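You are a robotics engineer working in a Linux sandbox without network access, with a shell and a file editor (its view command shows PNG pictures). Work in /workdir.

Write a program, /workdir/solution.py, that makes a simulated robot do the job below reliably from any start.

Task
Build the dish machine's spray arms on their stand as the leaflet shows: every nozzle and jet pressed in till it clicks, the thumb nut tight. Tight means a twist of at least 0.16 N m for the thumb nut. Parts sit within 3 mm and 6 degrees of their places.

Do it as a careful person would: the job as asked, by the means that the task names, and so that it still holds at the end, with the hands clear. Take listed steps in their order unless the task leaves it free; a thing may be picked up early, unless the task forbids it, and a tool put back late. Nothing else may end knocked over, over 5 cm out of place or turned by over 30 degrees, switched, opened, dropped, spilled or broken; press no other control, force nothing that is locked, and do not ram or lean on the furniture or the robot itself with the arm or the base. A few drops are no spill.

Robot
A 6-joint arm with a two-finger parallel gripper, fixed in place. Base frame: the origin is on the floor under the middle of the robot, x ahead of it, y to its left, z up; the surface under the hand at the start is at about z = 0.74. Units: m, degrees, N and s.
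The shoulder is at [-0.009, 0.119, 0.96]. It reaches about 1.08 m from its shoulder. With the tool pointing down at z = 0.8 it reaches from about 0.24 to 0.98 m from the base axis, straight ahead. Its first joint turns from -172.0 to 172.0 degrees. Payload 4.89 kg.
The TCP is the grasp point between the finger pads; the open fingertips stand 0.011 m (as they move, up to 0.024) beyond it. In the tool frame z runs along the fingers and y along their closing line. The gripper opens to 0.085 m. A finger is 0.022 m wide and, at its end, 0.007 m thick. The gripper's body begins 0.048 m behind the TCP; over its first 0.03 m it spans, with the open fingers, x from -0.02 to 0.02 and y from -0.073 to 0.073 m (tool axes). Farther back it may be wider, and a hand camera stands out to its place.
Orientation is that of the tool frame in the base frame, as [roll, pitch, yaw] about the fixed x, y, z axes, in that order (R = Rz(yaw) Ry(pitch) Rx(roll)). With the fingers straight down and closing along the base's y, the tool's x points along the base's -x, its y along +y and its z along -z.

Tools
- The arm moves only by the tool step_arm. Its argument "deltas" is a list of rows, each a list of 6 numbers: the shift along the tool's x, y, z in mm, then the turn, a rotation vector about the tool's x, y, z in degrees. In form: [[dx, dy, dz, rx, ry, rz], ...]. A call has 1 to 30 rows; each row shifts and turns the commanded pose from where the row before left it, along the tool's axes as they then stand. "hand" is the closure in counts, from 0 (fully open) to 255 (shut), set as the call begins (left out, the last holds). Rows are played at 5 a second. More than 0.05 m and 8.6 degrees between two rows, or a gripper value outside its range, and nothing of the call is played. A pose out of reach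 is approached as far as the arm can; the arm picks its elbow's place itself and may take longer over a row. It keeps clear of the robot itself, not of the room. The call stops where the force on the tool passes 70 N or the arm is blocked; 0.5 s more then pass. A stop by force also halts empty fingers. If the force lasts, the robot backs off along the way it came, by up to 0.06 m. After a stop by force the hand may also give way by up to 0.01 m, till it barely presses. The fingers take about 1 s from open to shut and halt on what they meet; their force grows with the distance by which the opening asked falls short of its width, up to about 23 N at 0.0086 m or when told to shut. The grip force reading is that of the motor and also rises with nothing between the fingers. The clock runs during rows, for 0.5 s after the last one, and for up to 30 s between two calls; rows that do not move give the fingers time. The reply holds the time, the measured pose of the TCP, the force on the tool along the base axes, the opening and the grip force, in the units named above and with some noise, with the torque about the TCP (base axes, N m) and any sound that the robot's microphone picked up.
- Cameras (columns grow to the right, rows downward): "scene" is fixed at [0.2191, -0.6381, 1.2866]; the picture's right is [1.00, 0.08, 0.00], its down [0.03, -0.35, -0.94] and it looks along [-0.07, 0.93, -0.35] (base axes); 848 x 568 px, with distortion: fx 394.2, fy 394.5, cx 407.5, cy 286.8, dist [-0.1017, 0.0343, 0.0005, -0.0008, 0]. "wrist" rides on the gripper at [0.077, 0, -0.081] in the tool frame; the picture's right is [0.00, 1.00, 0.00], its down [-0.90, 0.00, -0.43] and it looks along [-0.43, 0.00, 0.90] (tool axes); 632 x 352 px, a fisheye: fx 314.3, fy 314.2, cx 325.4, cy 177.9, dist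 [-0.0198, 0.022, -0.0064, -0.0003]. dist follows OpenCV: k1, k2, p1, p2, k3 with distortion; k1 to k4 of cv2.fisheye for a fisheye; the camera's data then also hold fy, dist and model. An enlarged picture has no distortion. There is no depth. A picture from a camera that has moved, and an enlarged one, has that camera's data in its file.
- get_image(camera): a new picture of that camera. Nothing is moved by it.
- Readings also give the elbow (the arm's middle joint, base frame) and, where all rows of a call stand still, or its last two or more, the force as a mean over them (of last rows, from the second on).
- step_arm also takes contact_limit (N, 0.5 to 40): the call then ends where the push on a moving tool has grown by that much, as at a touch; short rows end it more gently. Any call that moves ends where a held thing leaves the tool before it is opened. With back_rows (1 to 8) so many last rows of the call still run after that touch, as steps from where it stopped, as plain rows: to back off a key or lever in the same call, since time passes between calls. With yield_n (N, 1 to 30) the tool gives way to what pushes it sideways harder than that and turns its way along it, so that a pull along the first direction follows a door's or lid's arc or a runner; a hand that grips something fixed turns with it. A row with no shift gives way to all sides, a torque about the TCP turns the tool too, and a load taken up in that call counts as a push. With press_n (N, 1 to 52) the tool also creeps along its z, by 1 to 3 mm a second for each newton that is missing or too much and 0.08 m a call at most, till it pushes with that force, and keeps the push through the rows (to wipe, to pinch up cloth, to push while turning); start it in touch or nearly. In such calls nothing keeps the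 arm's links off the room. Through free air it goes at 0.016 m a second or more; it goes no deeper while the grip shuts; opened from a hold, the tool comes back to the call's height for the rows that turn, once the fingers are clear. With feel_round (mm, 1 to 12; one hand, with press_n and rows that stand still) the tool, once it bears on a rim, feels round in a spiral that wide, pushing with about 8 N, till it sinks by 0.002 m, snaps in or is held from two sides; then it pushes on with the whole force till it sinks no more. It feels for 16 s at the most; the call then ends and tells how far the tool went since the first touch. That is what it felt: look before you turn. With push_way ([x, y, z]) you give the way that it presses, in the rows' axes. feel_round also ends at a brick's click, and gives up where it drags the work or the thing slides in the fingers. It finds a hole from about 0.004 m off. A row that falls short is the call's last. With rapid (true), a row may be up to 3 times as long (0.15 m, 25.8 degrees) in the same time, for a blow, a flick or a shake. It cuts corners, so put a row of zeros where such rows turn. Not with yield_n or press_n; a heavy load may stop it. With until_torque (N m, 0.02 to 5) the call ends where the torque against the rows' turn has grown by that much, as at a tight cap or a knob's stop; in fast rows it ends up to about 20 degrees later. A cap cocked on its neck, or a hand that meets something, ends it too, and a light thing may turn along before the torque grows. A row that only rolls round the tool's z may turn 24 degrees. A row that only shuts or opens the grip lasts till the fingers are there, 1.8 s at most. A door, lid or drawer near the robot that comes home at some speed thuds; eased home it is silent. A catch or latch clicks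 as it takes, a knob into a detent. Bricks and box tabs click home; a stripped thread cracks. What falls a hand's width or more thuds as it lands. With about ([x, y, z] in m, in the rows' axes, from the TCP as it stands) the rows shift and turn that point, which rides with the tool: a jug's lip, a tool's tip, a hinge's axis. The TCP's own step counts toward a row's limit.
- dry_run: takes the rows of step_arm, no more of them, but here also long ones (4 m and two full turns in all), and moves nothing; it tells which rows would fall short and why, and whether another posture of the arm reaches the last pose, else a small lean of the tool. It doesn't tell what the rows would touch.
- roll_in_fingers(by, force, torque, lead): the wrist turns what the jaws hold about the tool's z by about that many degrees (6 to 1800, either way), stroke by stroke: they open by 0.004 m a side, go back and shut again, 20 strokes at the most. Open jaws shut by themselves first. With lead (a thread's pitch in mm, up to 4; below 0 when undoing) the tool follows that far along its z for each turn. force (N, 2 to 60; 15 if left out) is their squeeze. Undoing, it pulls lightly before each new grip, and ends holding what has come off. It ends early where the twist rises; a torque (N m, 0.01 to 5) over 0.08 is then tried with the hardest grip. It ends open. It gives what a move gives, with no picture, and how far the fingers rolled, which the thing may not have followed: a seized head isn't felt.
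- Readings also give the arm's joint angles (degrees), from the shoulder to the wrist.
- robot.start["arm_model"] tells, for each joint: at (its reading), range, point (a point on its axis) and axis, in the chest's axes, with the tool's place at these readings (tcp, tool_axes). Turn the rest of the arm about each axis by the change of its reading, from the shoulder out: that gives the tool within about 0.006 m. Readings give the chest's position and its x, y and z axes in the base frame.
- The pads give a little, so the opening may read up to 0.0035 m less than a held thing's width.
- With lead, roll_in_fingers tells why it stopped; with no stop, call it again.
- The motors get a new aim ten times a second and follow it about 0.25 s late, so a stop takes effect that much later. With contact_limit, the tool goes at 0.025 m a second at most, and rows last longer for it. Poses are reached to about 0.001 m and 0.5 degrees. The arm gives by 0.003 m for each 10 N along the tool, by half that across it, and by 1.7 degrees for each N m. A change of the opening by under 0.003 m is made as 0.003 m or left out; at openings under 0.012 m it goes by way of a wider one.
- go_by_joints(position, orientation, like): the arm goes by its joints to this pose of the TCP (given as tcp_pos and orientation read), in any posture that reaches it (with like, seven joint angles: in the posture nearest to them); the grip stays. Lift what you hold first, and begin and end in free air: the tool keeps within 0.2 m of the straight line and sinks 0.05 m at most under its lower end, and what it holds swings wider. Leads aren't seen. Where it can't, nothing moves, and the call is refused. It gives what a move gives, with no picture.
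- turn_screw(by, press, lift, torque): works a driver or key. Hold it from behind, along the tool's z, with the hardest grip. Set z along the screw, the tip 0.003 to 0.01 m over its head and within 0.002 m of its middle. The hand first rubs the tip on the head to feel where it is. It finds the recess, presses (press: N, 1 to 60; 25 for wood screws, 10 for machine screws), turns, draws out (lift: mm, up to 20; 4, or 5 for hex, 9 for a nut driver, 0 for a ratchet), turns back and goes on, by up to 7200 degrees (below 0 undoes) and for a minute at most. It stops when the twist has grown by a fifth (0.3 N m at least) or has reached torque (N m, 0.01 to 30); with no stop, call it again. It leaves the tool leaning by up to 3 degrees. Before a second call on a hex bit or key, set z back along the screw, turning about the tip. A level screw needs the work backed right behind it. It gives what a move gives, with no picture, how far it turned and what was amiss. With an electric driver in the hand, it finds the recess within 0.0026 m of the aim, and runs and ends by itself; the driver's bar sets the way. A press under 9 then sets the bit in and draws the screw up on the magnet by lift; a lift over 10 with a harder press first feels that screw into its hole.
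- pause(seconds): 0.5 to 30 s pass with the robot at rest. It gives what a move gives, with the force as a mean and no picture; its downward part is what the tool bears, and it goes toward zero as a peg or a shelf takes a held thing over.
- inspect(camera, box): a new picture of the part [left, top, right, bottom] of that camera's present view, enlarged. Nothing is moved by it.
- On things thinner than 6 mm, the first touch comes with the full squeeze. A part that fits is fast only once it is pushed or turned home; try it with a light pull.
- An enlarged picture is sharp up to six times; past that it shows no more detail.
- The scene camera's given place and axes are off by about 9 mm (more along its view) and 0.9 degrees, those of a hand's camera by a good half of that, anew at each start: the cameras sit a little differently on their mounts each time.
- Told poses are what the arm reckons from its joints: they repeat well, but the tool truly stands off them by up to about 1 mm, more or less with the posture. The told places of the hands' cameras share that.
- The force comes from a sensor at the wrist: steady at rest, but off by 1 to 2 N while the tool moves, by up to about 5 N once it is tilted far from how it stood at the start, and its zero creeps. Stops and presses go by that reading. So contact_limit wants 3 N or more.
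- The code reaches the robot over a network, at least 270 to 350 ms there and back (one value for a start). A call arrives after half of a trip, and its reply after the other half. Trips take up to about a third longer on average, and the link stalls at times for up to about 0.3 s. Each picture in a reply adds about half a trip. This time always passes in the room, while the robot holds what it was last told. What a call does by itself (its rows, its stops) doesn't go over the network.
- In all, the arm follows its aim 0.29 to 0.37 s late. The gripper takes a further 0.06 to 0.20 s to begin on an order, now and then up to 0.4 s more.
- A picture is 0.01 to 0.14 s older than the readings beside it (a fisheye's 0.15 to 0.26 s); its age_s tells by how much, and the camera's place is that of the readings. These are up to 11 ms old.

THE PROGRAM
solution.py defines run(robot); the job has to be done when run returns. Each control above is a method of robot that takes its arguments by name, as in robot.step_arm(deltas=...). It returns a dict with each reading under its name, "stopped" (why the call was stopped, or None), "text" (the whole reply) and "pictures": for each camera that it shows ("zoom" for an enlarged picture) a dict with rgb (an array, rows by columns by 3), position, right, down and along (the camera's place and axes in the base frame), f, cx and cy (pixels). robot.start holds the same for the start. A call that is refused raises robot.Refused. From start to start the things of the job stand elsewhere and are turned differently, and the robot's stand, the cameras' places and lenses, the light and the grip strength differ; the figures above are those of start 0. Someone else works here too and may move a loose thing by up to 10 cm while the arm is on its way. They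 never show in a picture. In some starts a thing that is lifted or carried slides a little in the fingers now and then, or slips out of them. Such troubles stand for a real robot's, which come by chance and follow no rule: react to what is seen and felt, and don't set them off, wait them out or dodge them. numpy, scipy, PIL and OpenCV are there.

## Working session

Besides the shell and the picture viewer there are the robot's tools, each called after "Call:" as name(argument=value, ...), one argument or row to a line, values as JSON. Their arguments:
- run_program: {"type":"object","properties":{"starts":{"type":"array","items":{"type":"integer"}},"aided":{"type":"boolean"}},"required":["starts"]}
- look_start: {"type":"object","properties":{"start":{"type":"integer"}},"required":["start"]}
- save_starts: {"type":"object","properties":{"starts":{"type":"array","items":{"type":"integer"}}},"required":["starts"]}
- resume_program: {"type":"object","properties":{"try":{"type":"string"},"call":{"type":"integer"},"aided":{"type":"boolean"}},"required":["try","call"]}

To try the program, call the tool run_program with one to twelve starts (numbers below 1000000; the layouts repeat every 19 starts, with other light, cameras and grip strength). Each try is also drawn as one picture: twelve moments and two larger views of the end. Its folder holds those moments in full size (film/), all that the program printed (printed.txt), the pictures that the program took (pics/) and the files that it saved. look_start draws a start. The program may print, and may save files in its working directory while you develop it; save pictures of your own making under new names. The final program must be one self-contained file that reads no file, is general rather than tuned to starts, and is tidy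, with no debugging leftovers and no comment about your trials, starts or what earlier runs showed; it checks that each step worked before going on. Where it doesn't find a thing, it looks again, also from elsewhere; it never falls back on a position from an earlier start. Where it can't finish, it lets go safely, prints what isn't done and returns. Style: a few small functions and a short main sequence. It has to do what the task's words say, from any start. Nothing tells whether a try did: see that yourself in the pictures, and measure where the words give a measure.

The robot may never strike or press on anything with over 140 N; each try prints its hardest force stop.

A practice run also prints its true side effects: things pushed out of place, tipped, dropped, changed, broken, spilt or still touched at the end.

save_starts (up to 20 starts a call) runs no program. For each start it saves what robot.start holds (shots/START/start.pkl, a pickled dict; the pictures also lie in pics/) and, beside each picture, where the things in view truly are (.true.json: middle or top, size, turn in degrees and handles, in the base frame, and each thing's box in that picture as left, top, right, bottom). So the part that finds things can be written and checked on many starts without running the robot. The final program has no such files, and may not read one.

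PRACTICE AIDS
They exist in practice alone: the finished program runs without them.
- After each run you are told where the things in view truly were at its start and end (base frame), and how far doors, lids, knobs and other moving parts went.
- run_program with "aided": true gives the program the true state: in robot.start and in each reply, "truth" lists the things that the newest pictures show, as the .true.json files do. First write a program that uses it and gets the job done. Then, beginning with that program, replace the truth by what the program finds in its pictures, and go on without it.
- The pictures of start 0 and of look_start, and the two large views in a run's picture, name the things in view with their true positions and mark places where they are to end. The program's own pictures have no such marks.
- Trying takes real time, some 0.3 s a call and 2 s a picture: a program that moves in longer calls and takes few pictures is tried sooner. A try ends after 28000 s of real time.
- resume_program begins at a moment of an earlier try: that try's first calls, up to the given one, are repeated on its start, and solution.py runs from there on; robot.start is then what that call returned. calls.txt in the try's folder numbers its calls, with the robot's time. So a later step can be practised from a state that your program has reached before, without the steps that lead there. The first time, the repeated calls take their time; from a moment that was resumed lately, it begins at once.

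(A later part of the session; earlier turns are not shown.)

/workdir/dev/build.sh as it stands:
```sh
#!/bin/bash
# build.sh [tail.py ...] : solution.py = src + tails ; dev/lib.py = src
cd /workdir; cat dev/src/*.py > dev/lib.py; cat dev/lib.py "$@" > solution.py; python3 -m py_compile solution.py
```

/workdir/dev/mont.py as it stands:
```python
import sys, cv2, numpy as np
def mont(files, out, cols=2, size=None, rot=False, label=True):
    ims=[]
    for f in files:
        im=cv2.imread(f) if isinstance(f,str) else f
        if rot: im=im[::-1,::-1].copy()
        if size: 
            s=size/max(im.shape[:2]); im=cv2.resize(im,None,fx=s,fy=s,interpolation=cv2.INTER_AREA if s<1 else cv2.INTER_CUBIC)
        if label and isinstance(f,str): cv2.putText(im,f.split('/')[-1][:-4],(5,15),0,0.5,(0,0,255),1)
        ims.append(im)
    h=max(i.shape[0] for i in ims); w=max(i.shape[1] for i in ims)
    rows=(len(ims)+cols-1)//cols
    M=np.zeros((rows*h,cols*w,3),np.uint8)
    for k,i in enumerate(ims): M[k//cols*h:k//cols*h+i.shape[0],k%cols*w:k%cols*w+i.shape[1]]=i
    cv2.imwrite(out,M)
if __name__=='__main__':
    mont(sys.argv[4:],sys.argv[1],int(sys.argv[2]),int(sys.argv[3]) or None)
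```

```bash
cd /workdir && cat dev/src/70_handle.py; cat dev/tails/scramble.py dev/tails/log.py dev/tails/trace.py
```

```text
# ---------------------------------------------------------------- handling one part

THREAD_LEAD = 1.5
NUT_TORQUE = 0.3


def measure_again(worker, thing):
    """Measures a part in a picture from where the hand is, together with the last view of it."""
    kind, others = thing.kind, worker.bench.others(thing)
    views = [thing.view, worker.arm.picture(thing.middle, 170 if kind in ARMS else 45)]
    hidden = [view.cover(others, thing.middle[2]) for view in views]
    doubt = (2, 0.1, 0.05, 1) if kind in ARMS else (2, 0.5, 1 if kind is NUT else 3, 4)
    in_sight = kind in ARMS or likeness(views[1], kind, thing.pose, False, hidden[1])[1] > 0.3
    if in_sight and fit(views[1:], kind, thing.pose, doubt, (3, 2, 1.2), hidden[1:])[1] < 0.35:
        raise Trouble(f"the {kind.name} is not where it was")
    thing.pose, _ = fit(views, kind, thing.pose, doubt, (3, 2, 1.2, 1), hidden)


def fit_in_hand(view, held):
    """The pose of a held part in the tool's frame and its quality: as before, unless a slide explains it better."""
    kind, width = held.kind, held.kind.width - 1
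    hidden = view.mask([apply(view.tool, solid) for solid in finger_boxes(width, width)])

    def refit(slide, tilt, doubt):
        middle = held.middle + slide * unit(X + 0.76 * Z)
        guess = view.tool @ pose(middle, turn(Y, tilt)) @ shifted(held.pose, -held.middle)
        T, quality = fit([view], kind.in_hand, guess, doubt, (4, 3, 2, 1.2, 0.8), [hidden], view.tool[:3, 1])
        return inverse(view.tool) @ T, quality

    T, quality = refit(0, 0, (0.4, 1, 0.5, 0.1))
    moved = np.linalg.norm(apply(T, kind.middle) - held.middle) > 1.6
    if quality > 0.8 and not moved:
        return T, quality
    slid = max((refit(slide, tilt, (3, 1, 1, 5)) for slide, tilt in product((0, -6, 6), (0, -15, 15))),
               key=lambda result: round(result[1], 2))
    return slid if slid[1] > quality + (-0.02 if moved else 0.1) else (T, quality)


def measure_in_hand(worker):
    """Finds how the part sits between the fingers; returns the picture."""
    arm, held, kind = worker.arm, worker.held, worker.held.kind
    worker.check_hold(by_its_sides=True)
    view = arm.picture(apply(arm.pose, held.middle), 120 if kind in ARMS else 45)
    T, held.quality = fit_in_hand(view, held)
    if held.quality < 0.4:
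        raise Trouble(f"the {kind.name} does not sit well in the fingers")
    held.pose = T
    return view


def take(worker, thing, grip):
    """Grips a part that has just been examined, and lifts it."""
    arm, kind = worker.arm, thing.kind
    worker.travel(shifted(grip.tool, HOVER * Z), FULL_OPENING)
    planned = thing.middle, inverse(thing.pose) @ grip.tool
    measure_again(worker, thing)
    tool = shifted(grip.tool, thing.middle - planned[0]) if grip.rough else thing.pose @ planned[1]
    worker.travel(shifted(tool, 25 * Z), grip.opening)
    if arm.descend(tool) > 3:
        raise Trouble(f"the fingers met something over the {kind.name}")
    arm.set_opening(0)
    held = inverse(arm.pose) @ thing.pose
    worker.held = Thing(kind, shifted(held, -apply(held, kind.middle)[1] * Y))
    worker.bench.forget(thing)
    worker.check_hold()
    arm.lift(30)
    worker.check_hold(by_its_sides=not grip.rough)
    if kind in ARMS:
        measure_in_hand(worker)


def aim_for(worker, berth):
    """The tool pose that puts the held part in the berth, and how far above it the hand has to stop."""
    cost, tool, short = berth.best(worker.held.pose, near=worker.arm.pose)
    if np.isinf(cost):
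        raise Trouble(f"the {berth.kind.name} cannot be put down the way it is held")
    return tool, short


def let_go(worker):
    """Opens the fingers a little and lifts them clear."""
    worker.arm.set_opening(worker.arm.opening + 9)
    worker.held = None
    worker.arm.lift(30)


def lay_down(worker, berth):
    """Sets the held part down on the bench by feel, and notes where it is then."""
    arm = worker.arm
    worker.travel(aim_for(worker, berth)[0])
    with suppress(Trouble):
        measure_in_hand(worker)
    worker.check_hold()
    tool, short = aim_for(worker, berth)
    worker.travel(tool)
    if not 1.5 < arm.descend(shifted(tool, -10 * Z), limit=4) < short + 24:
        raise Trouble(f"the bench was not felt under the {berth.kind.name}")
    worker.check_hold()
    worker.bench.things.append(Thing(berth.kind, tool @ worker.held.pose))
    let_go(worker)


def hole_shift(worker, view, kind, seat):
    """How far the picture shows an arm's hole to be from its place in the plan."""
    carrier = worker.bench.of(PLUGS[kind])[0]
    hidden = view.cover(worker.bench.others(carrier) + [Thing(kind, view.tool @ worker.held.pose)], carrier.top)
    T, support = fit([view], carrier.kind, carrier.pose, (1.5, 1, 0.02, 0.5), (3, 2, 1.2, 1), [hidden])
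    return (T @ inverse(carrier.pose) @ seat - seat)[:3, 3] * [1, 1, 0] * (support > 0.4)


def likeliest_offset(misses):
    """Where a hole most probably is, given the offsets at which it was not."""
    cells = np.stack(grid(np.linspace(-4, 4, 33), np.linspace(-4, 4, 33), [0]), 1)
    chance = np.exp(-dot(cells, cells) / 2.5)
    for miss in misses:
        chance *= 1 - 0.9 * np.exp(-(np.linalg.norm((cells - miss)[:, :2], axis=1) / 0.9) ** 4)
    return cells[chance.argmax()]


def sink(arm, goal, enough):
    """Lowers the tool as long as it gains depth, giving way to chamfers; returns the mm that are left."""
    left = arm.descend(goal, limit=4)
    for _ in range(12):
        if left < min(enough, 1):
            break
        before, left = left, arm.descend(shifted(arm.aim, (goal - arm.aim)[2, 3] * Z), limit=5)
        if before - left < 0.35:
            break
    return left


def work_in(worker, tool, enough):
    """Lowers the held part toward a pose, and tries beside it where it sticks; True if it gets low enough."""
    arm, goal, misses, lowest = worker.arm, tool, [], np.inf
    while len(misses) < 12:
        left = sink(arm, goal, enough)
        worker.check_hold()
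        if left < enough:
            return True
        if left < lowest - 4:
            lowest, misses = left, []
        enough = min(enough, left - 1.2)
        misses.append((arm.pose - tool)[:3, 3])
        if worker.held.kind in ARMS and left < 18:
            spindle, angle = worker.bench.stand[:3, 3], 0.7 * ((len(misses) + 1) // 2) * (-1) ** len(misses)
            goal = pose(spindle, turn(Z, angle)) @ shifted(tool, -spindle)
        else:
            goal = shifted(tool, likeliest_offset(misses))
        arm.land([shifted(arm.aim, 4 * Z), shifted(goal, (left + 2.5) * Z)])
    return False


def insert(worker, berth):
    """Puts the held part over its seat and lowers it there."""
    arm, kind = worker.arm, berth.kind
    entry = kind.band[0] if kind in PLUGS else SPINDLE.height - kind.seat
    for _ in range(4):
        worker.travel(shifted(aim_for(worker, berth)[0], (entry + 20) * Z))
        view = measure_in_hand(worker)
        tool, short = aim_for(worker, berth)
        if turn_between(tool, arm.pose) > 10:
            continue
        if kind in PLUGS:
            tool = shifted(tool, hole_shift(worker, view, kind, berth.poses[0]))
        arm.move(shifted(tool, (entry + 4) * Z))
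        depth = max(short, 2) if kind in PLUGS else short - 1
        enough = entry - 1.8 if kind in PLUGS else entry - 3.5 if kind is NUT else short + 4
        if work_in(worker, shifted(tool, depth * Z), enough - depth):
            return let_go(worker)
        arm.lift(max(tool[2, 3] + entry + 20 - arm.pose[2, 3], 20))
    raise Trouble(f"the {kind.name} would not go in")


def height_over_seat(worker, kind, seat):
    """Looks for a part on a seat; returns how many mm above home it is, or None if there is none."""
    bench, middle = worker.bench, apply(seat, kind.middle)
    doubt = (0.7, 3, 4, 25) if kind in PLUGS else (0.3, 3, 0.5, 0.5) if kind in ARMS else (0.5, 3, 1, 25)
    for _ in range(2):
        view = worker.view(middle, *((330, 200) if kind in ARMS else (200, 50)), slant=40)
        hidden, results = view.cover([thing for thing in bench.things if thing.kind is not kind or thing.seated],
                                     middle[2] + 3), []
        for height in (0, 4, 8, 12):
            T, quality = fit([view], kind, shifted(seat, height * Z), doubt, (3, 2, 1.2), [hidden])
            if kind.tint:
                quality *= likeness(view, kind, T, blobs(view, kind, hidden), hidden)[0]
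            results.append((quality * (np.linalg.norm((T - seat)[:2, 3]) < 3), (T - seat)[2, 3]))
        quality, height = max(results)
        if quality > 0.4:
            return height
    bench.update(view)
    return None


def reach_from_above(worker, place, opening, headings):
    """Brings the hand, pointing straight down, over a place on the stand; returns the pose to go down to."""
    tools = aimed(place + fingertip(opening) * Z, headings, 0)
    site = Site(worker.planner, worker.bench.things, place)
    cost = worker.planner.strain(tools, HOVER) + turn_between(tools, worker.arm.pose) / 60
    cost[np.maximum(site.finger_rise(tools, opening, opening, 3), site.body_rise(tools)) > 0] = np.inf
    if np.isinf(cost.min()):
        raise Trouble("there is no room for the hand")
    worker.travel(tools[cost.argmin()], opening)
    return tools[cost.argmin()]


def press_home(worker, kind, seat):
    """Pushes a nozzle or jet with the shut fingertips until it has clicked."""
    arm = worker.arm
    tool = reach_from_above(worker, apply(seat, kind.height * Z), 0, np.arange(0, 360, 15))
    arm.heard.clear()
    if not -1.5 < arm.descend(shifted(tool, -3 * Z), limit=4) - 3 < kind.band[0] + 1:
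        raise Trouble(f"no {kind.name} stands in the hole")
    for force in (20, 28, 38):
        arm.push(force)
        home = arm.pose[2, 3] - tool[2, 3] < 1.8
        if home and arm.heard:
            break
    arm.lift(50)
    if not home:
        raise Trouble(f"the {kind.name} did not click home")


def tighten(worker, seat, height):
    """Screws the nut down until it takes the torque, and sees that it is down then."""
    arm = worker.arm
    tool = reach_from_above(worker, apply(seat, (height + 4) * Z), NUT.width + 12, np.arange(0, 360, 15))
    if arm.descend(tool) > 3:
        raise Trouble("the fingers met something over the thumb nut")
    tight = any("torque" in (arm.call("roll_in_fingers", by=1800, force=15, torque=NUT_TORQUE, lead=THREAD_LEAD) or "")
                for _ in range(4))
    arm.lift(50)
    height = height_over_seat(worker, NUT, seat)
    if not tight or height is None or height > 3.5:
        raise Trouble("the thumb nut is not tight on its seat")


# ---------------------------------------------------------------- the job

def set_aside(worker, thing):
    """Moves a part that has just been examined to a free place where it is easy to grip; False if it is hemmed in."""
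    planner, bench = worker.planner, worker.bench
    for rough in (False,) if thing.kind in ARMS else (False, True):
        grips = clear_grips(planner, bench.things, thing, rough)
        for berth in spare_berths(planner, bench.others(thing), thing) if grips else ():
            grip = choose_grip(grips, thing, berth)
            if grip:
                take(worker, thing, grip)
                lay_down(worker, berth)
                return True
    return False


def bring_into_the_open(worker, thing):
    """Sets a part aside or, if it is hemmed in, one of its neighbours."""
    if set_aside(worker, thing):
        return
    distances = {other: np.linalg.norm(other.middle - thing.middle) for other in worker.bench.loose(*SMALL)}
    for other in sorted(distances, key=distances.get):
        if 0 < distances[other] < 80 and set_aside(worker, examine(worker, other)):
            return
    raise Trouble(f"there is no room to grip the {thing.kind.name}")


def put_away(worker):
    """Lays the held part on a free place or, failing that, lowers it where it is and opens the fingers."""
    arm, bench, planner = worker.arm, worker.bench, worker.planner
    for berth in spare_berths(planner, bench.things, Thing(worker.held.kind, arm.pose @ worker.held.pose)):
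        with suppress(Trouble):
            return lay_down(worker, berth)
        if not worker.holds():
            return
    rise = planner.rise(arm.aim[None], BODY_SKIN, bench.relief(bench.things), 8)[0]
    arm.descend(shifted(arm.aim, min(rise, 0) * Z), limit=4)
    arm.set_opening(arm.opening + 9)
    arm.lift(30)


def recover(worker, trouble):
    """After a step has failed: gets the hand clear and empty, and notes where a lost part may be."""
    arm = worker.arm
    print(f"Setback: {trouble}.")
    if worker.planner.slack(shifted(arm.aim, 35 * Z)) > 3:
        arm.lift(30)
    if worker.holds():
        put_away(worker)
    if worker.held:
        worker.bench.last_seen[worker.held.kind], worker.held = apply(arm.pose, worker.held.middle), None


def is_in_the_way(worker, thing):
    """Whether a part lies badly, or would be hard to see or to grip once the things before it are on the stand."""
    bench = worker.bench
    built = built_before(bench, thing.kind)
    if thing.middle[2] > bench.level + 45 or (thing.kind is NUT and angle_between(thing.axis, Z) > 4):
        return True
    if bench.relief(built).near(thing.middle, 110) < bench.level + 40:
        return False
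    grips = clear_grips(worker.planner, bench.of(STAND, SPINDLE, BOARD, LEAFLET) + built, thing)
    return not grips or grips[0].cost > 6 or bench.relief(built).near(thing.middle, 24) > bench.level + 40


def clear_the_stand(worker):
    """Moves the parts aside that the arms would come to lie over."""
    for _ in range(24):
        waiting = [thing for thing in worker.bench.loose(*SMALL) if thing.tries < 3 and is_in_the_way(worker, thing)]
        if not waiting:
            return
        try:
            bring_into_the_open(worker, examine(worker, min(waiting, key=lambda thing: thing.tries)))
        except Trouble as trouble:
            recover(worker, trouble)
            take_stock(worker)


def deliver(worker, kind, seat):
    """Brings a loose part to the seat, by way of a better place if its grip is poor or has failed twice."""
    planner, bench = worker.planner, worker.bench

    def plan(thing):
        berth = seat_berth(planner, bench.others(thing), kind, seat)
        return berth, choose_grip(clear_grips(planner, bench.things, thing), thing, berth)

    for patience in (9, 12, 20):
        if not bench.loose(kind):
            search(worker, kind, thorough=True)
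        if not bench.loose(kind):
            raise Missing(f"no loose {kind.name} was found")
        thing = min(bench.loose(kind), key=lambda thing: getattr(plan(thing)[1], "cost", 30) + 10 * thing.tries)
        thing = examine(worker, thing)
        berth, grip = plan(thing)
        if grip and grip.cost < patience and thing.tries % 3:
            take(worker, thing, grip)
            return insert(worker, berth)
        bring_into_the_open(worker, thing)
    raise Trouble(f"the {kind.name} could not be brought to its place")


def make_fast(worker, kind, seat, height):
    """Finishes a part that is that many mm above its seat."""
    if height is None:
        raise Trouble(f"the {kind.name} is not on its seat")
    if kind in PLUGS:
        press_home(worker, kind, seat)
    elif kind is NUT:
        tighten(worker, seat, height)
    elif height > 4:
        raise Trouble(f"the {kind.name} is not down on its seat")


def install(worker, kind, seat):
    """Seats one part and makes it fast, checking each step and trying again where one fails."""
    stuck = searches = 0
    for attempt in range(12):
        try:
            height = height_over_seat(worker, kind, seat) if attempt else None
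            stuck = 0 if height is None else stuck + 1
            if stuck > 2 and kind in PLUGS:
                worker.bench.add(Thing(kind, shifted(seat, height * Z)))
                height = None
            if height is None:
                if attempt % 4 == 3:
                    sweep(worker)
                take_stock(worker)
                clear_the_stand(worker)
                deliver(worker, kind, seat)
                height = height_over_seat(worker, kind, seat)
            make_fast(worker, kind, seat, height)
            return worker.bench.add(Thing(kind, seat, seated=True))
        except Trouble as trouble:
            recover(worker, trouble)
            searches += isinstance(trouble, Missing)
            if searches == 3:
                break
    raise Trouble(f"the {kind.name} could not be fitted")


def stand_clear(worker):
    """Takes the hand up and away from the work."""
    with suppress(Trouble):
        if worker.bench:
            worker.travel(high_pose(heading_of(worker.arm.pose[:3, 3])))


def run(robot):
    worker = Worker(robot)
    try:
        survey(worker)
        for kind in ORDER:
            for seat in seats(worker.bench, kind):
                install(worker, kind, seat)
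        print("The spray arms are built.")
    except Trouble as trouble:
        left = [kind.name for kind in ORDER if not worker.bench or worker.bench.lacking(kind)]
        print(f"Stopped, as {trouble}. Not done: {', '.join(left)}.")
    stand_clear(worker)


SCRAMBLE = dict(kinds=(NUT, SLEEVE), then="job", tip=True)
CAP[0] = 2200


def _spot(worker, thing, rng):
    bench = worker.bench
    board = bench.of(BOARD)[0]
    for _ in range(3000):
        c = rng.random()
        if c < 0.45:
            p = apply(bench.stand, np.array([rng.uniform(-135, 135), rng.uniform(-34, 34), 0]))
        elif c < 0.75:
            p = apply(bench.stand, np.array([rng.uniform(-28, 28), rng.uniform(-95, 95), 0]))
        else:
            p = apply(board.pose, np.array([rng.uniform(-150, 150), rng.uniform(-90, 90), 0]))
        under = bench.relief(bench.others(thing), p)
        r = thing.kind.width / 2
        if SCRAMBLE["tip"] and thing.kind is NUT and not (under.near(p, 0) < bench.level + 1 < under.near(p, 6)):
            continue
        if SCRAMBLE["tip"] and thing.kind is SLEEVE and not (c < 0.75 and under.near(p, 0) > bench.level + 3):
            continue
        if under.near(p, r + 4) < bench.level + 17.5 and bench.relief(bench.loose(*ORDER)).near(p, r + 12) < bench.level + 1:
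            yield np.r_[p[:2], under.near(p, 9 if thing.kind is NUT else r)]


def _put(worker, kind, rng):
    bench, arm = worker.bench, worker.arm
    loose = [t for t in bench.loose(kind) if not getattr(t, "put", False)]
    thing = examine(worker, loose[int(rng.integers(len(loose)))])
    grips = clear_grips(worker.planner, bench.things, thing)
    on_side = rng.random() < 0.8
    grips = [g for g in grips if not (SCRAMBLE["tip"] and (kind is SLEEVE or on_side) and not thing.lies) or lean_of(g.tool) > 40]
    for spot in islice(_spot(worker, thing, rng), 25):
        lies = thing.lies or (SCRAMBLE["tip"] and (kind is SLEEVE or (kind is NUT and on_side)))
        rest = pose(Z * kind.width / 2, turn(Y, 100 if kind is NUT else 90) @ turn(Z, np.arange(0, 360, 45))) if lies else pose(kind.middle)[None]
        poses = shifted(flat_pose((0, 0, 0), np.arange(0, 360, 20))[:, None] @ rest @ pose(-kind.middle), spot).reshape(-1, 4, 4)
        berth = Berth(worker.planner, bench.others(thing), kind, poses, short=(6, 12))
        grip = choose_grip(grips, thing, berth)
        if grip:
            take(worker, thing, grip)
            lay_down(worker, berth)
            bench.things[-1].put = True
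            say(f"put {kind.name} at stand {apply(inverse(bench.stand), spot)} base {spot}")
            print(f"[{CALLS[0]}] PUT {kind.name} at stand {apply(inverse(bench.stand), spot)} base {spot}")
            return spot


_survey0 = survey


def survey(worker):
    rng = np.random.default_rng(int(worker.arm.robot.start["pictures"]["wrist"]["rgb"].sum()))
    start = worker.arm.pose
    _survey0(worker)
    spots = []
    for kind in SCRAMBLE["kinds"]:
        for _ in range(2):
            try:
                spots.append(_put(worker, kind, rng))
                break
            except Trouble as trouble:
                recover(worker, trouble)
                take_stock(worker)
    worker.travel(start, FULL_OPENING)
    print(f"[{CALLS[0]}] SCRAMBLED")
    if SCRAMBLE["then"] == "looks":
        calibrate(worker.arm, Thing(STAND, worker.bench.stand.copy()))
        for heading in heading_of(worker.bench.stand[:3, 3]) + np.arange(-1, 2) * 26:
            from_above(worker.arm, heading, (520, 860), 290)
        for spot in spots:
            if spot is not None:
                print(f"[{CALLS[0]}] LOOKS {spot}")
                for args in ((330, 190, 15), (330, 190, 40), (280, 150, 30), (240, 110, 25), (220, 90, 45), (220, 90, 10), (220, 90, 45), (220, 90, 22)):
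                    with suppress(Trouble):
                        worker.view(spot + 10 * Z, *args)
        _dump(worker, "bench.pkl")
        raise Trouble("the pictures are taken")
    worker.bench = None
    worker.arm.camera.error = np.eye(4)
    _survey0(worker)


import pickle, time, re
_LOG = open("trace.txt", "w")
say = print


def print(*a):
    say(*a, file=_LOG, flush=True)


np.set_printoptions(precision=1, suppress=True, linewidth=200)
_call = Arm.call
CALLS = [0]
VERBOSE = [False]


def _logged(self, control, **a):
    before = self.aim
    r = _call(self, control, **a)
    CALLS[0] += 1
    rd = self.reading
    if VERBOSE[0] or (r and 'as much as was asked' not in r):
        opts = {k: v for k, v in a.items() if k != "deltas"}
        print(f"  [{CALLS[0]}] {control} n{len(a.get('deltas', []))} {opts} pos {self.pose[:3, 3]} F {np.array(rd['wrist_force'])} T {np.round(rd['torque'], 2).tolist()} w {self.opening:.1f} stop {r}")
    extra = [l for l in rd["text"].split("\n") if not re.match(r"(clock|tcp_pos|orientation|wrist_force|torque|gripper_|joint angles|elbow|chest)", l)]
    if extra and (VERBOSE[0] or any("heard" in l and "snap" not in l for l in extra)):
        print("     text:", " | ".join(extra)[:400])
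    return r


Arm.call = _logged
_picture = Arm.picture


def _pic(self, *a):
    v = _picture(self, *a)
    CALLS[0] += 1
    v.name = CALLS[0]
    return v


Arm.picture = _pic


def show(name, view, things):
    s = 1
    im = view.rgb[..., ::-1].copy()
    for t in things:
        if t.kind.tint:
            for u, v in outline(view, t.kind, t.pose, 6)[1]:
                cv2.circle(im, (int(u * 16), int(v * 16)), 14, (0, 255, 0), -1, cv2.LINE_AA, 4)
        for m in t.kind.marks:
            for u, v in trace(view, t.pose, m, 6)[1]:
                if abs(u) < 2000 and abs(v) < 2000:
                    cv2.circle(im, (int(u * 16), int(v * 16)), 14, (255, 0, 255), -1, cv2.LINE_AA, 4)
    cv2.imwrite(f"o_{CALLS[0]:03d}_{name}.png", im)


def rv(T):
    return Rotation.from_matrix(T[:3, :3]).as_rotvec(degrees=True)


def _wrap(name, before=None, after=None):
    f = globals()[name]

    def g(*a, **k):
        if before:
            print(f"[{CALLS[0]}] {name}", before(*a, **k))
        r = f(*a, **k)
        if after:
            s = after(r, *a, **k)
            if s is not None:
                print(f"[{CALLS[0]}] {name} ->", s)
        return r
    globals()[name] = g


def _th(t):
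    return f"{t.kind.name} {t.middle} tilt {angle_between(t.axis, Z):.0f} q{t.quality:.2f}"


def _tool(T):
    return f"lean {lean_of(T):.0f}{'T' if T[2, 0] > 0 else 'U'}"


def _held(w):
    h = w.held
    return f"mid {h.middle} slant {np.degrees(np.arctan2(h.axis[0], -h.axis[2])):.1f} skew {np.degrees(h.axis[1]):.1f} q{h.quality:.2f} w{w.arm.opening:.1f}"


def _dump(w, name):
    b = w.bench
    pickle.dump((w.arm.camera.error, w.arm.camera.gain, b.top + b.bare, b.ground, [(x.kind.name, x.pose) for x in b.things]), open(name, "wb"))


def _inhand(r, w):
    show("hand", r, [Thing(w.held.kind, r.tool @ w.held.pose)])
    return _held(w)


def _again(r, w, t):
    return _th(t)


def _survey(r, w):
    _dump(w, "bench.pkl")
    e = w.arm.camera.error
    return f"stand {w.bench.stand[:3, 3]} cam {e[:3, 3]} {rv(e)} counts {[len(w.bench.of(k)) for k in (BOARD, LEAFLET, *ORDER)]} cpu {time.process_time():.0f}"


_wrap("survey", after=_survey)
_wrap("search", before=None, after=lambda r, w, k, **o: None if len(w.bench.loose(k)) == w.bench.lacking(k) else f"{k.name} {[x.middle for x in w.bench.loose(k)]} lacking {w.bench.lacking(k)}")
_wrap("sweep", before=lambda w, *a: "")
_wrap("examine", after=lambda r, w, t: _th(r))
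_wrap("set_aside", before=lambda w, t: (_dump(w, f"b{CALLS[0]}.pkl"), t.kind.name)[1])
_wrap("take", before=lambda w, t, g: f"{_tool(g.tool)} cost {g.cost:.1f} room {g.opening - t.kind.width:.0f}{' ROUGH' if g.rough else ''} cover {pad_cover(t.kind, (inverse(g.tool) @ t.pose)[None])[0]}")
_wrap("measure_again", after=_again)
_wrap("measure_in_hand", before=None, after=_inhand)
_wrap("hole_shift", after=lambda r, *a: r)
_wrap("sink", after=lambda r, arm, goal, e: f"left {r:.1f} at {arm.pose[:2, 3]} track {(arm.pose - goal)[:2, 3]}")
_wrap("work_in", after=lambda r, w, tool, e: f"{r} {_tool(tool)} off {w.arm.pose[:3, 3] - tool[:3, 3]} enough {e:.1f} F {np.array(w.arm.reading['wrist_force'])}")
_wrap("height_over_seat", after=lambda r, w, k, s: f"{k.name} {r if r is None else round(r, 1)}")
_wrap("press_home", after=lambda r, w, *a: f"{w.arm.heard}")
_wrap("install", after=lambda r, w, k, s: f"DONE {k.name} t {w.arm.reading['clock']:.0f} cpu {time.process_time():.0f}")
_push = Arm.push


def _pushed(self, force, poses=None, **o):
    p = self.pose
    _push(self, force, poses, **o)
    extra = [l for l in self.reading["text"].split("\n") if not re.match(r"(clock|tcp_pos|orientation|wrist_force|torque|gripper_|joint|elbow|chest|mean force)", l)]
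    print(f"[{CALLS[0]}]   push {force} {o} moved {self.pose[:3, 3] - p[:3, 3]} z {self.pose[2, 3]:.1f} F {np.array(self.reading['wrist_force'])} {' '.join(extra)[:200]}")


Arm.push = _pushed


_pic0 = Arm.picture
_W = []
_init = Worker.__init__


def _init2(self, robot):
    _init(self, robot)
    _W.append(self)


Worker.__init__ = _init2
_STATES = {}
CAP = [1500]


def _state():
    w = _W[-1] if _W else None
    if w and w.bench:
        _STATES[CALLS[0]] = dict(things=[(x.kind.name, x.pose, x.seated) for x in w.bench.things], aim=w.arm.aim, opening=w.arm.opening,
                                 held=w.held and (w.held.kind.name, w.held.pose))
        pickle.dump(_STATES, open("states.pkl", "wb"))


_call1 = Arm.call


def _call2(self, control, **a):
    if CALLS[0] > CAP[0]:
        raise RuntimeError('call cap')
    _state()
    return _call1(self, control, **a)


Arm.call = _call2
_wrap("lay_down", after=lambda r, w, b: f"{w.bench.things[-1].middle}")


_run = run


def run(robot):
    import traceback
    try:
        _run(robot)
    except Exception:
        print(traceback.format_exc())
        say(traceback.format_exc()[-600:])
    lines = open("trace.txt").read().split("\n")
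    say("done", sum("DONE" in l for l in lines), "troubles", sum(l.startswith("Setback") for l in lines), "|", lines[-2][:150])
```

```bash
cd /workdir && dev/build.sh dev/tails/log.py dev/tails/trace.py dev/tails/scramble.py && cat dev/tr.sh && ls runs | tail -12
```

```text
#!/bin/bash
# tr.sh NNN : the retries of each start of a run
for d in /workdir/runs/$1_start*; do echo "== $(basename $d) $(grep -c DONE $d/trace.txt)"; grep -n "^Setback\|^Trying\|^Stopped\|Traceback\|thud\|work_in -> False" $d/trace.txt | cut -c1-110; done
037_start2
037_start4
037_start7
037_start8
038_start0
038_start12
038_start15
038_start17
038_start2
038_start4
038_start7
038_start8
```

Call:
run_program(
  starts=[0,7,8,12],
)

```text
start 0: the program ran to its end; ended at 446 s after 143 calls; force stops 0; side effects: none; picture: runs/039_start0/film.png
truly, at the start (base frame, m): wash arm middle [0.582, 0.525, 0.751], turned -16.0 degrees; rinse arm middle [0.269, 0.591, 0.748], turned -135.0 degrees; thrust bearing middle [0.547, 0.293, 0.748], turned 2.0 degrees; spacer sleeve middle [0.813, 0.435, 0.757], turned 3.0 degrees; top washer middle [0.587, 0.135, 0.744], turned -27.0 degrees; wash nozzle middle [0.742, 0.285, 0.75], turned 115.0 degrees; wash nozzle middle [0.788, -0.046, 0.75], turned 56.0 degrees; wash nozzle middle [0.83, 0.009, 0.75], turned 51.0 degrees; wash nozzle middle [0.903, 0.276, 0.75], turned -95.0 degrees; wash nozzle middle [0.64, 0.152, 0.75], turned -23.0 degrees; wash nozzle middle [0.756, 0.245, 0.75], turned -70.0 degrees; rinse jet middle [0.723, 0.03, 0.756], turned 62.0 degrees; rinse jet middle [0.704, 0.355, 0.748], turned -150.0 degrees; rinse jet middle [0.849, 0.082, 0.756], turned 56.0 degrees; rinse jet middle [0.812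, 0.133, 0.756], turned -140.0 degrees; thumb nut middle [0.919, 0.017, 0.749], turned -94.0 degrees
truly, at the end (base frame, m): wash arm middle [0.582, 0.525, 0.751], turned -16.0 degrees; rinse arm middle [0.269, 0.591, 0.748], turned -135.0 degrees; thrust bearing middle [0.547, 0.293, 0.748], turned 2.0 degrees; spacer sleeve middle [0.813, 0.435, 0.757], turned 3.0 degrees; top washer middle [0.587, 0.135, 0.744], turned -27.0 degrees; wash nozzle middle [0.742, 0.285, 0.75], turned 115.0 degrees; wash nozzle middle [0.788, -0.046, 0.75], turned 56.0 degrees; wash nozzle middle [0.83, 0.009, 0.75], turned 51.0 degrees; wash nozzle middle [0.903, 0.276, 0.75], turned -95.0 degrees; wash nozzle middle [0.64, 0.152, 0.75], turned -23.0 degrees; wash nozzle middle [0.756, 0.245, 0.75], turned -70.0 degrees; rinse jet middle [0.723, 0.03, 0.756], turned 62.0 degrees; rinse jet middle [0.704, 0.355, 0.748], turned -150.0 degrees; rinse jet middle [0.849, 0.082, 0.756], turned 56.0 degrees; rinse jet middle [0.812, 0.133, 0.756], turned -140.0 degrees; thumb nut middle [0.905, 0.072, 0.757], turned -86.0 degrees
^^^^^^^
  File "solution.py", line 2111, in run
    survey(worker)
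    ~~~~~~^^^^^^^^
  File "solution.py", line 2367, in survey
    spots.append(_put(worker, kind, rng))
                 ~~~~^^^^^^^^^^^^^^^^^^^
  File "solution.py", line 2337, in _put
    thing = examine(worker, loose[int(rng.integers(len(loose)))])
                                      ~~~~~~~~~~~~^^^^^^^^^^^^
  File "numpy/random/_generator.pyx", line 677, in numpy.random._generator.Generator.integers
  File "numpy/random/_bounded_integers.pyx", line 1334, in numpy.random._bounded_integers._rand_int64
ValueError: high <= 0

done 0 troubles 1 |

start 7: the program ran to its end; ended at 2139 s after 793 calls; force stops 0; side effects: none; picture: runs/039_start7/film.png
truly, at the start (base frame, m): wash arm middle [0.322, 0.208, 0.751], turned 124.0 degrees; rinse arm middle [0.283, 0.516, 0.748], turned 100.0 degrees; thrust bearing middle [0.454, 0.035, 0.745], turned 115.0 degrees; spacer sleeve middle [0.658, 0.207, 0.757], turned -19.0 degrees; top washer middle [0.712, 0.123, 0.744], turned 108.0 degrees; wash nozzle middle [0.83, 0.001, 0.758], turned -80.0 degrees; wash nozzle middle [0.774, 0.226, 0.75], turned -180.0 degrees; wash nozzle middle [0.62, 0.131, 0.756], turned 124.0 degrees; wash nozzle middle [0.679, 0.03, 0.75], turned -128.0 degrees; wash nozzle middle [0.568, -0.094, 0.75], turned 140.0 degrees; wash nozzle middle [0.566, 0.004, 0.75], turned -140.0 degrees; rinse jet middle [0.735, 0.212, 0.748], turned 1.0 degrees; rinse jet middle [0.864, 0.113, 0.749], turned 11.0 degrees; rinse jet middle [0.585, 0.064, 0.748], turned 57.0 degrees; rinse jet middle [0.833, -0.138, 0.748], turned -71.0 degrees; thumb nut middle [0.739, -0.232, 0.749], turned 108.0 degrees
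truly, at the end (base frame, m): wash arm middle [0.544, 0.191, 0.781], turned 135.0 degrees; rinse arm middle [0.545, 0.191, 0.834], turned 45.0 degrees; thrust bearing middle [0.544, 0.191, 0.765], turned 165.0 degrees; spacer sleeve middle [0.545, 0.191, 0.809], turned 49.0 degrees; top washer middle [0.545, 0.191, 0.847], turned 103.0 degrees; wash nozzle middle [0.643, 0.092, 0.796], turned -32.0 degrees; wash nozzle middle [0.445, 0.29, 0.796], turned 46.0 degrees; wash nozzle middle [0.508, 0.226, 0.795], turned 101.0 degrees; wash nozzle middle [0.476, 0.258, 0.795], turned -180.0 degrees; wash nozzle middle [0.611, 0.124, 0.795], turned 16.0 degrees; wash nozzle middle [0.579, 0.156, 0.796], turned 2.0 degrees; rinse jet middle [0.477, 0.123, 0.846], turned -15.0 degrees; rinse jet middle [0.613, 0.259, 0.846], turned -31.0 degrees; rinse jet middle [0.583, 0.229, 0.846], turned -10.0 degrees; rinse jet middle [0.507, 0.153, 0.846], turned -51.0 degrees; thumb nut middle [0.544, 0.191, 0.861], turned 64.0 degrees
put thumb nut at stand [78.5 27.5  6. ] base [470.2 226.7 747.1]
put spacer sleeve at stand [-23.  -29.6   8. ] base [582.4 195.5 749.1]
done 16 troubles 2 | The spray arms are built.

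start 8: the program ran to its end; ended at 1987 s after 700 calls; force stops 0; side effects: none; picture: runs/039_start8/film.png
truly, at the start (base frame, m): wash arm middle [0.434, 0.435, 0.751], turned -178.0 degrees; rinse arm middle [0.286, 0.656, 0.748], turned 83.0 degrees; thrust bearing middle [0.593, 0.029, 0.745], turned 136.0 degrees; spacer sleeve middle [0.528, 0.059, 0.757], turned -167.0 degrees; top washer middle [0.691, 0.397, 0.744], turned -96.0 degrees; wash nozzle middle [0.724, -0.131, 0.75], turned 73.0 degrees; wash nozzle middle [0.717, 0.341, 0.75], turned -26.0 degrees; wash nozzle middle [0.801, -0.103, 0.75], turned 157.0 degrees; wash nozzle middle [0.465, 0.141, 0.75], turned 1.0 degrees; wash nozzle middle [0.749, 0.159, 0.75], turned -175.0 degrees; wash nozzle middle [0.641, -0.107, 0.75], turned 95.0 degrees; rinse jet middle [0.518, 0.141, 0.748], turned 31.0 degrees; rinse jet middle [0.55, 0.125, 0.748], turned -150.0 degrees; rinse jet middle [0.588, -0.039, 0.748], turned 13.0 degrees; rinse jet middle [0.639, 0.104, 0.748], turned 0.0 degrees; thumb nut middle [0.811, 0.237, 0.749], turned 169.0 degrees
truly, at the end (base frame, m): wash arm middle [0.544, 0.261, 0.781], turned 135.0 degrees; rinse arm middle [0.544, 0.262, 0.834], turned 45.0 degrees; spacer sleeve middle [0.544, 0.262, 0.809], turned 120.0 degrees; top washer middle [0.544, 0.262, 0.847], turned -102.0 degrees; wash nozzle middle [0.477, 0.328, 0.795], turned 71.0 degrees; wash nozzle middle [0.611, 0.194, 0.795], turned -65.0 degrees; wash nozzle middle [0.509, 0.297, 0.795], turned -146.0 degrees; wash nozzle middle [0.446, 0.36, 0.795], turned 17.0 degrees; wash nozzle middle [0.643, 0.162, 0.795], turned 78.0 degrees; wash nozzle middle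 [0.58, 0.226, 0.795], turned 1.0 degrees; rinse jet middle [0.612, 0.33, 0.846], turned -45.0 degrees; rinse jet middle [0.476, 0.194, 0.846], turned -51.0 degrees; rinse jet middle [0.506, 0.224, 0.846], turned -35.0 degrees; rinse jet middle [0.582, 0.3, 0.846], turned 150.0 degrees; thumb nut middle [0.544, 0.262, 0.861], turned -105.0 degrees
put thumb nut at stand [ 51.7 -28.    6. ] base [526.8 318.2 746.4]
put spacer sleeve at stand [40.4 14.2  8. ] base [505.  280.4 748.4]
done 16 troubles 1 | The spray arms are built.

start 12: the program ran to its end; ended at 1847 s after 639 calls; force stops 0; side effects: none; picture: runs/039_start12/film.png
truly, at the start (base frame, m): wash arm middle [0.486, 0.425, 0.751], turned 42.0 degrees; rinse arm middle [0.51, 0.599, 0.748], turned -116.0 degrees; thrust bearing middle [0.729, -0.132, 0.745], turned -77.0 degrees; spacer sleeve middle [0.776, 0.168, 0.757], turned -57.0 degrees; top washer middle [0.837, 0.251, 0.744], turned 157.0 degrees; wash nozzle middle [1.003, 0.107, 0.75], turned 179.0 degrees; wash nozzle middle [0.88, -0.08, 0.75], turned 111.0 degrees; wash nozzle middle [0.659, -0.07, 0.75], turned 8.0 degrees; wash nozzle middle [1.016, 0.029, 0.75], turned -68.0 degrees; wash nozzle middle [0.863, -0.038, 0.758], turned 11.0 degrees; wash nozzle middle [0.59, 0.139, 0.75], turned 101.0 degrees; rinse jet middle [0.852, -0.136, 0.748], turned 83.0 degrees; rinse jet middle [0.749, 0.273, 0.748], turned -138.0 degrees; rinse jet middle [0.904, 0.227, 0.748], turned 94.0 degrees; rinse jet middle [0.602, -0.015, 0.748], turned 99.0 degrees; thumb nut middle [0.657, 0.104, 0.749], turned -103.0 degrees
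truly, at the end (base frame, m): wash arm middle [0.615, 0.262, 0.781], turned -45.0 degrees; rinse arm middle [0.615, 0.262, 0.834], turned -135.0 degrees; spacer sleeve middle [0.615, 0.262, 0.809], turned -119.0 degrees; top washer middle [0.615, 0.262, 0.847], turned 159.0 degrees; wash nozzle middle [0.715, 0.164, 0.795], turned -151.0 degrees; wash nozzle middle [0.58, 0.297, 0.796], turned 92.0 degrees; wash nozzle middle [0.548, 0.329, 0.796], turned 57.0 degrees; wash nozzle middle [0.683, 0.195, 0.795], turned -90.0 degrees; wash nozzle middle [0.516, 0.361, 0.796], turned 39.0 degrees; wash nozzle middle [0.651, 0.227, 0.796], turned -12.0 degrees; rinse jet middle [0.577, 0.224, 0.846], turned -22.0 degrees; rinse jet middle [0.653, 0.3, 0.846], turned -29.0 degrees; rinse jet middle [0.548, 0.194, 0.846], turned -31.0 degrees; rinse jet middle [0.683, 0.33, 0.846], turned -44.0 degrees; thumb nut middle [0.615, 0.262, 0.861], turned -162.0 degrees
put thumb nut at stand [61.4 23.2  6. ] base [556.5 288.9 747.7]
put spacer sleeve at stand [-114.2  -18.6    6. ] base [710.2 194.2 747.7]
done 16 troubles 1 | The spray arms are built.
```

```bash
cd /workdir && cut -c1-220 runs/039_start0/trace.txt | head -50; for s in 7 8 12; do echo == $s; awk '/SCRAMBLED/{f=1} f' runs/039_start$s/trace.txt | grep -n "SCRAMBLED\|search\|sweep\|thumb nut\|sleeve\|Setback\|survey" | cut -c1-200 | head -40; done; grep -n Setback runs/039_start{7,8,12}/trace.txt
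```

```text
[17] sweep 
[59] survey -> stand [579.9 368.3 741.3] cam [ -0.8   6.2 -13.9] [-0.8  0.1 -0.1] counts [1, 1, 1, 1, 6, 1, 1, 4, 1, 1] cpu 77
[63] examine -> thumb nut [919.3  17.6 750.3] tilt 2 q0.89
[63] take lean 2T cost 2.5 room 10 cover 15.5
[65] measure_again -> thumb nut [919.1  17.1 750. ] tilt 1 q0.89
  [70] step_arm n30 {} pos [855.5 101.5 806.7] F [ 0.5  0.3 -0.5] T [-0.05, 0.06, 0.02] w 0.0 stop stopped in row 9: the held thing left the tool; the commanded pose is now the measured one
Setback: the arm was stopped in row 9: the held thing left the tool; the commanded pose is now the measured one.
[81] sweep 
[143] search -> thumb nut [] lacking 1
Traceback (most recent call last):
  File "solution.py", line 2301, in run
    _run(robot)
    ~~~~^^^^^^^
  File "solution.py", line 2111, in run
    survey(worker)
    ~~~~~~^^^^^^^^
  File "solution.py", line 2367, in survey
    spots.append(_put(worker, kind, rng))
                 ~~~~^^^^^^^^^^^^^^^^^^^
  File "solution.py", line 2337, in _put
    thing = examine(worker, loose[int(rng.integers(len(loose)))])
                                      ~~~~~~~~~~~~^^^^^^^^^^^^
  File "numpy/random/_generator.pyx", line 677, in numpy.random._generator.Generator.integers
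  File "numpy/random/_bounded_integers.pyx", line 1334, in numpy.random._bounded_integers._rand_int64
ValueError: high <= 0

== 7
1:[103] SCRAMBLED
2:[120] sweep 
3:[156] survey -> stand [545.1 190.6 741. ] cam [-5.2 -2.6  7.3] [-0.   0.2  0.5] counts [1, 1, 1, 1, 6, 1, 1, 4, 1, 1] cpu 137
10:[176] examine -> spacer sleeve [611.9 212.2 756.4] tilt 79 q0.73
11:[176] set_aside spacer sleeve
13:[178] measure_again -> spacer sleeve [611.9 211.6 755.7] tilt 80 q0.73
16:[193] examine -> thumb nut [468.1 224.8 753.4] tilt 22 q1.00
17:[193] set_aside thumb nut
19:[195] measure_again -> thumb nut [467.8 224.8 753.8] tilt 21 q1.00
124:[457] examine -> spacer sleeve [458.3 463.3 754.5] tilt 90 q0.94
126:[460] measure_again -> spacer sleeve [458.2 463.4 754.5] tilt 90 q0.94
162:[585] height_over_seat -> spacer sleeve 0.2
163:[585] install -> DONE spacer sleeve t 1455 cpu 248
237:[748] examine -> thumb nut [386.6 582.5 749.7] tilt 1 q0.94
239:[750] measure_again -> thumb nut [386.4 582.1 749.4] tilt 1 q0.94
241:Setback: the arm was stopped in row 1: the held thing left the tool; the commanded pose is now the measured one.
242:[760] height_over_seat -> thumb nut None
243:[768] examine -> thumb nut [388.6 583.3 749.7] tilt 1 q0.92
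245:[770] measure_again -> thumb nut [388.1 583.9 749.5] tilt 1 q0.92
249:[784] height_over_seat -> thumb nut 9.3
251:[792] height_over_seat -> thumb nut 0.1
252:[792] install -> DONE thumb nut t 2135 cpu 290
== 8
1:[79] SCRAMBLED
2:[96] sweep 
3:[142] examine -> spacer sleeve [505.5 281.2 761.8] tilt 86 q0.86
4:[144] survey -> stand [543.7 261.9 740.4] cam [ 0.1 -0.8 -2.3] [-0.1  0.1 -0.7] counts [1, 1, 1, 1, 6, 1, 1, 4, 1, 1] cpu 122
9:Setback: the rinse jet is not in the fingers.
16:[178] examine -> thumb nut [529.  319.8 753. ] tilt 21 q0.92
17:[178] set_aside thumb nut
19:[180] measure_again -> thumb nut [528.8 320.  753.9] tilt 21 q0.92
22:[195] examine -> spacer sleeve [506.5 280.8 761.2] tilt 82 q0.64
23:[195] set_aside spacer sleeve
25:[197] measure_again -> spacer sleeve [505.6 281.  761.7] tilt 84 q0.64
130:[469] examine -> spacer sleeve [168.5 628.3 753.8] tilt 89 q0.98
132:[471] measure_again -> spacer sleeve [168.5 628.1 754. ] tilt 90 q0.98
136:[484] height_over_seat -> spacer sleeve 0.1
137:[484] install -> DONE spacer sleeve t 1318 cpu 245
214:[664] examine -> thumb nut [408.2 558.9 750.3] tilt 1 q0.91
216:[666] measure_again -> thumb nut [408.4 558.9 749.5] tilt 1 q0.91
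223:[691] height_over_seat -> thumb nut 9.7
225:[699] height_over_seat -> thumb nut 0.7
226:[699] install -> DONE thumb nut t 1983 cpu 280
== 12
1:[82] SCRAMBLED
2:[99] sweep 
3:[145] examine -> spacer sleeve [709.8 194.2 760.5] tilt 95 q0.87
4:[145] survey -> stand [616.2 261.8 741.8] cam [-4.2  2.6 -4.4] [-0.2  0.4  0.3] counts [1, 1, 1, 1, 6, 1, 1, 4, 1, 1] cpu 100
11:[167] examine -> thumb nut [542.1 259.2 750.8] tilt 1 q0.88
12:[167] set_aside thumb nut
14:[169] measure_again -> thumb nut [542.  259.2 751.1] tilt 1 q0.88
15:Setback: the thumb nut is not in the fingers.
16:[184] examine -> spacer sleeve [709.5 194.2 760.5] tilt 96 q0.63
17:[184] set_aside spacer sleeve
19:[186] measure_again -> spacer sleeve [709.3 193.9 761. ] tilt 98 q0.63
118:[432] examine -> spacer sleeve [624.  412.  754.1] tilt 96 q0.57
119:[432] set_aside spacer sleeve
121:[434] measure_again -> spacer sleeve [624.  412.5 754.5] tilt 90 q0.57
124:[448] examine -> spacer sleeve [624.4 412.4 754.6] tilt 93 q0.58
126:[450] measure_again -> spacer sleeve [624.6 413.3 754.6] tilt 89 q0.58
132:[471] height_over_seat -> spacer sleeve 0.6
133:[471] install -> DONE spacer sleeve t 1269 cpu 201
195:[606] examine -> thumb nut [462.2 262.8 750.1] tilt 1 q0.90
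197:[608] measure_again -> thumb nut [462.3 262.6 750.9] tilt 2 q0.90
204:[630] height_over_seat -> thumb nut 8.9
206:[638] height_over_seat -> thumb nut 0.3
207:[638] install -> DONE thumb nut t 1842 cpu 233
runs/039_start7/trace.txt:7:Setback: the thumb nut cannot be put down the way it is held.
runs/039_start7/trace.txt:261:Setback: the arm was stopped in row 1: the held thing left the tool; the commanded pose is now the measured one.
runs/039_start8/trace.txt:23:Setback: the rinse jet is not in the fingers.
runs/039_start12/trace.txt:28:Setback: the thumb nut is not in the fingers.
```

```bash
cd /workdir && cat dev/data.py && sed -n 60,145p runs/039_start0/calls.txt | cut -c1-100 | grep -n inspect | head -60; ls runs/039_start0/pics | tail -50 | tr '\n' ' '
```

```text
import sys, json, glob, pickle, cv2, numpy as np
sys.path.insert(0,'/workdir/dev')
import lib
from lib import *
from mont import mont
def load(path):
    path=path.replace('.png','')
    d=json.load(open(path+'.json'))
    for k in ('position','right','down','along'): d[k]=np.array(d[k],float)
    d['rgb']=cv2.imread(path+'.png')[...,::-1].copy()
    return d
def start_of(n): return pickle.load(open(f'/workdir/shots/{n}/start.pkl','rb'))
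def tool_of(s): return pose(np.array(s['tcp_pos'])*1000, Rotation.from_euler('xyz',s['orientation'],degrees=True).as_matrix())
def survey(n):
    s=start_of(n); cam=Camera(s,tool_of(s))
    files=[f for r in ('009','010','011','012') for f in sorted(glob.glob(f'/workdir/runs/{r}_start{n}/pics/*zoom.png'))]
    return [View(load(f),cam,85.0) for f in files]
def truth(n):
    out=[]
    for c in ('scene','wrist'):
        for t in json.load(open(f'/workdir/shots/{n}/pics/000_{c}.true.json'))['things']:
            if not any(t['name']==o['name'] and t['centre']==o['centre'] for o in out): out.append(t)
    return out
def overlay(view,things,im=None,col=(0,255,0),s=1):
    if im is None: im=cv2.resize(view.rgb[...,::-1],None,fx=s,fy=s,interpolation=cv2.INTER_CUBIC)
    for t in things:
        for solid in t.solids:
            px=(view.project(solid)+0.5)*s-0.5
            if np.abs(px).max()>5000: continue
            cv2.polylines(im,[cv2.convexHull(np.round(px*16).astype(np.int32))],True,col,1,cv2.LINE_AA,4)
        for m in t.kind.marks:
            px=(view.project(apply(t.pose,m))+0.5)*s-0.5
            if np.abs(px).max()>5000: continue
            cv2.polylines(im,[np.round(px*16).astype(np.int32)],True,(255,0,255),1,cv2.LINE_AA,4)
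    return im
def run_views(folder, n=None):
    n=int(folder.split('start')[-1].strip('/')) if n is None else n
    s=start_of(n%19)
    cam=Camera(s,tool_of(s))
    files=sorted(glob.glob(f'{folder}/pics/*zoom.png'),key=lambda f:int(f.split('/')[-1].split('_')[0]))
    vs=[View(load(f),cam,85.0) for f in files]
    for v,f in zip(vs,files): v.name=f.split('/')[-1][:3]
    return vs
def rv(T): return np.round(Rotation.from_matrix(T[:3,:3]).as_rotvec(degrees=True),2)
KINDS={k.name:k for k in (STAND,SPINDLE,BOARD,LEAFLET,*ORDER)}
def run_pics(folder):
    """views of a run by call number, with that run's calibration"""
    vs=run_views(folder)
    calls=[int(l.split()[0]) for l in open(folder+'/calls.txt') if 'inspect' in l]
    try:
        e,g,top,ground,th=pickle.load(open(folder+'/bench.pkl','rb'))
        vs[0].camera.error,vs[0].camera.gain=e,g
    except FileNotFoundError: th=[]
    return dict(zip(calls,vs)),[Thing(KINDS[a],b) for a,b in th]
def dots(im,view,pts,col=(0,255,0),s=1):
    for u,v in (view.project(pts)+0.5)*s-0.5:
        if abs(u)<3000 and abs(v)<3000: cv2.circle(im,(int(u*16),int(v*16)),12,col,-1,cv2.LINE_AA,4)

class Run:
    """lazy access to a run's views and states by call number"""
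    def __init__(self,folder):
        self.folder=folder=glob.glob(f'/workdir/runs/{folder}')[0]; n=int(folder.split('start')[-1])
        self.start=start_of(n%19); self.cam=Camera(self.start,tool_of(self.start))
        files=sorted(glob.glob(f'{folder}/pics/*zoom.png'),key=lambda f:int(f.split('/')[-1].split('_')[0]))
        self.files=dict(zip([int(l.split()[0]) for l in open(folder+'/calls.txt') if 'inspect' in l],files))
        self.cam.error,self.cam.gain,self.top,self.ground,_=pickle.load(open(folder+'/bench.pkl','rb'))
        self.states=pickle.load(open(folder+'/states.pkl','rb')); self.kin=Kinematics(self.start)
    def state(self,c): return self.states[min(k for k in self.states if k>=c)]
    def before(self,c): return self.states[max(k for k in self.states if k<c)]
    def view(self,c):
        c=max(k for k in self.files if k<=c); return View(load(self.files[c]),self.cam,self.state(c)['opening'])
    def bench(self,c,before=True):
        things=[Thing(KINDS[a],b,s) for a,b,s in (self.before(c) if before else self.state(c))['things']]
        b=Bench(things[0]); b.top,b.bare,b.ground,b.things=np.minimum(self.top,1),np.maximum(self.top-1,0),self.ground,things
        return b
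    def pic(self,c):
        im=self.view(c).rgb[...,::-1].copy(); cv2.putText(im,str(c),(5,40),0,1.3,(0,0,255),3); return im
    def calls(self,a,b): return [c for c in self.files if a<=c<=b]
np.set_printoptions(precision=1,suppress=True,linewidth=200)
2:61 170.1 s inspect
4:63 174.1 s inspect
6:65 183.1 s inspect
14:73 200.8 s inspect
16:75 211.3 s inspect
18:77 221.3 s inspect
20:79 231.0 s inspect
22:81 240.8 s inspect
25:84 249.7 s inspect
26:85 250.1 s inspect
28:87 253.3 s inspect
29:88 253.7 s inspect
31:90 256.9 s inspect
32:91 257.3 s inspect
34:93 260.5 s inspect
35:94 260.9 s inspect
37:96 264.1 s inspect
38:97 264.5 s inspect
40:99 291.9 s inspect
42:101 304.9 s inspect
44:103 310.3 s inspect
46:105 316.4 s inspect
48:107 322.9 s inspect
50:109 330.0 s inspect
52:111 336.4 s inspect
54:113 342.1 s inspect
56:115 349.5 s inspect
58:117 356.4 s inspect
60:119 364.4 s inspect
62:121 369.5 s inspect
64:123 376.3 s inspect
66:125 385.7 s inspect
68:127 391.7 s inspect
70:129 398.4 s inspect
72:131 404.9 s inspect
74:133 411.1 s inspect
76:135 419.7 s inspect
78:137 426.2 s inspect
80:139 432.1 s inspect
82:141 438.6 s inspect
84:143 445.6 s inspect
120_zoom.json 120_zoom.png 121_zoom.json 121_zoom.png 124_zoom.json 124_zoom.png 126_zoom.json 126_zoom.png 129_zoom.json 129_zoom.png 131_zoom.json 131_zoom.png 133_zoom.json 133_zoom.png 136_zoom.json 136_zoom.png 138_zoom.json 138_zoom.png 140_zoom.json 140_zoom.png 143_zoom.json 143_zoom.png 145_zoom.json 145_zoom.png 147_zoom.json 147_zoom.png 150_zoom.json 150_zoom.png 152_zoom.json 152_zoom.png 154_zoom.json 154_zoom.png 157_zoom.json 157_zoom.png 159_zoom.json 159_zoom.png 161_zoom.json 161_zoom.png 163_zoom.json 163_zoom.png 166_zoom.json 166_zoom.png 168_zoom.json 168_zoom.png 170_zoom.json 170_zoom.png 172_zoom.json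 172_zoom.png 175_zoom.json 175_zoom.png 
```

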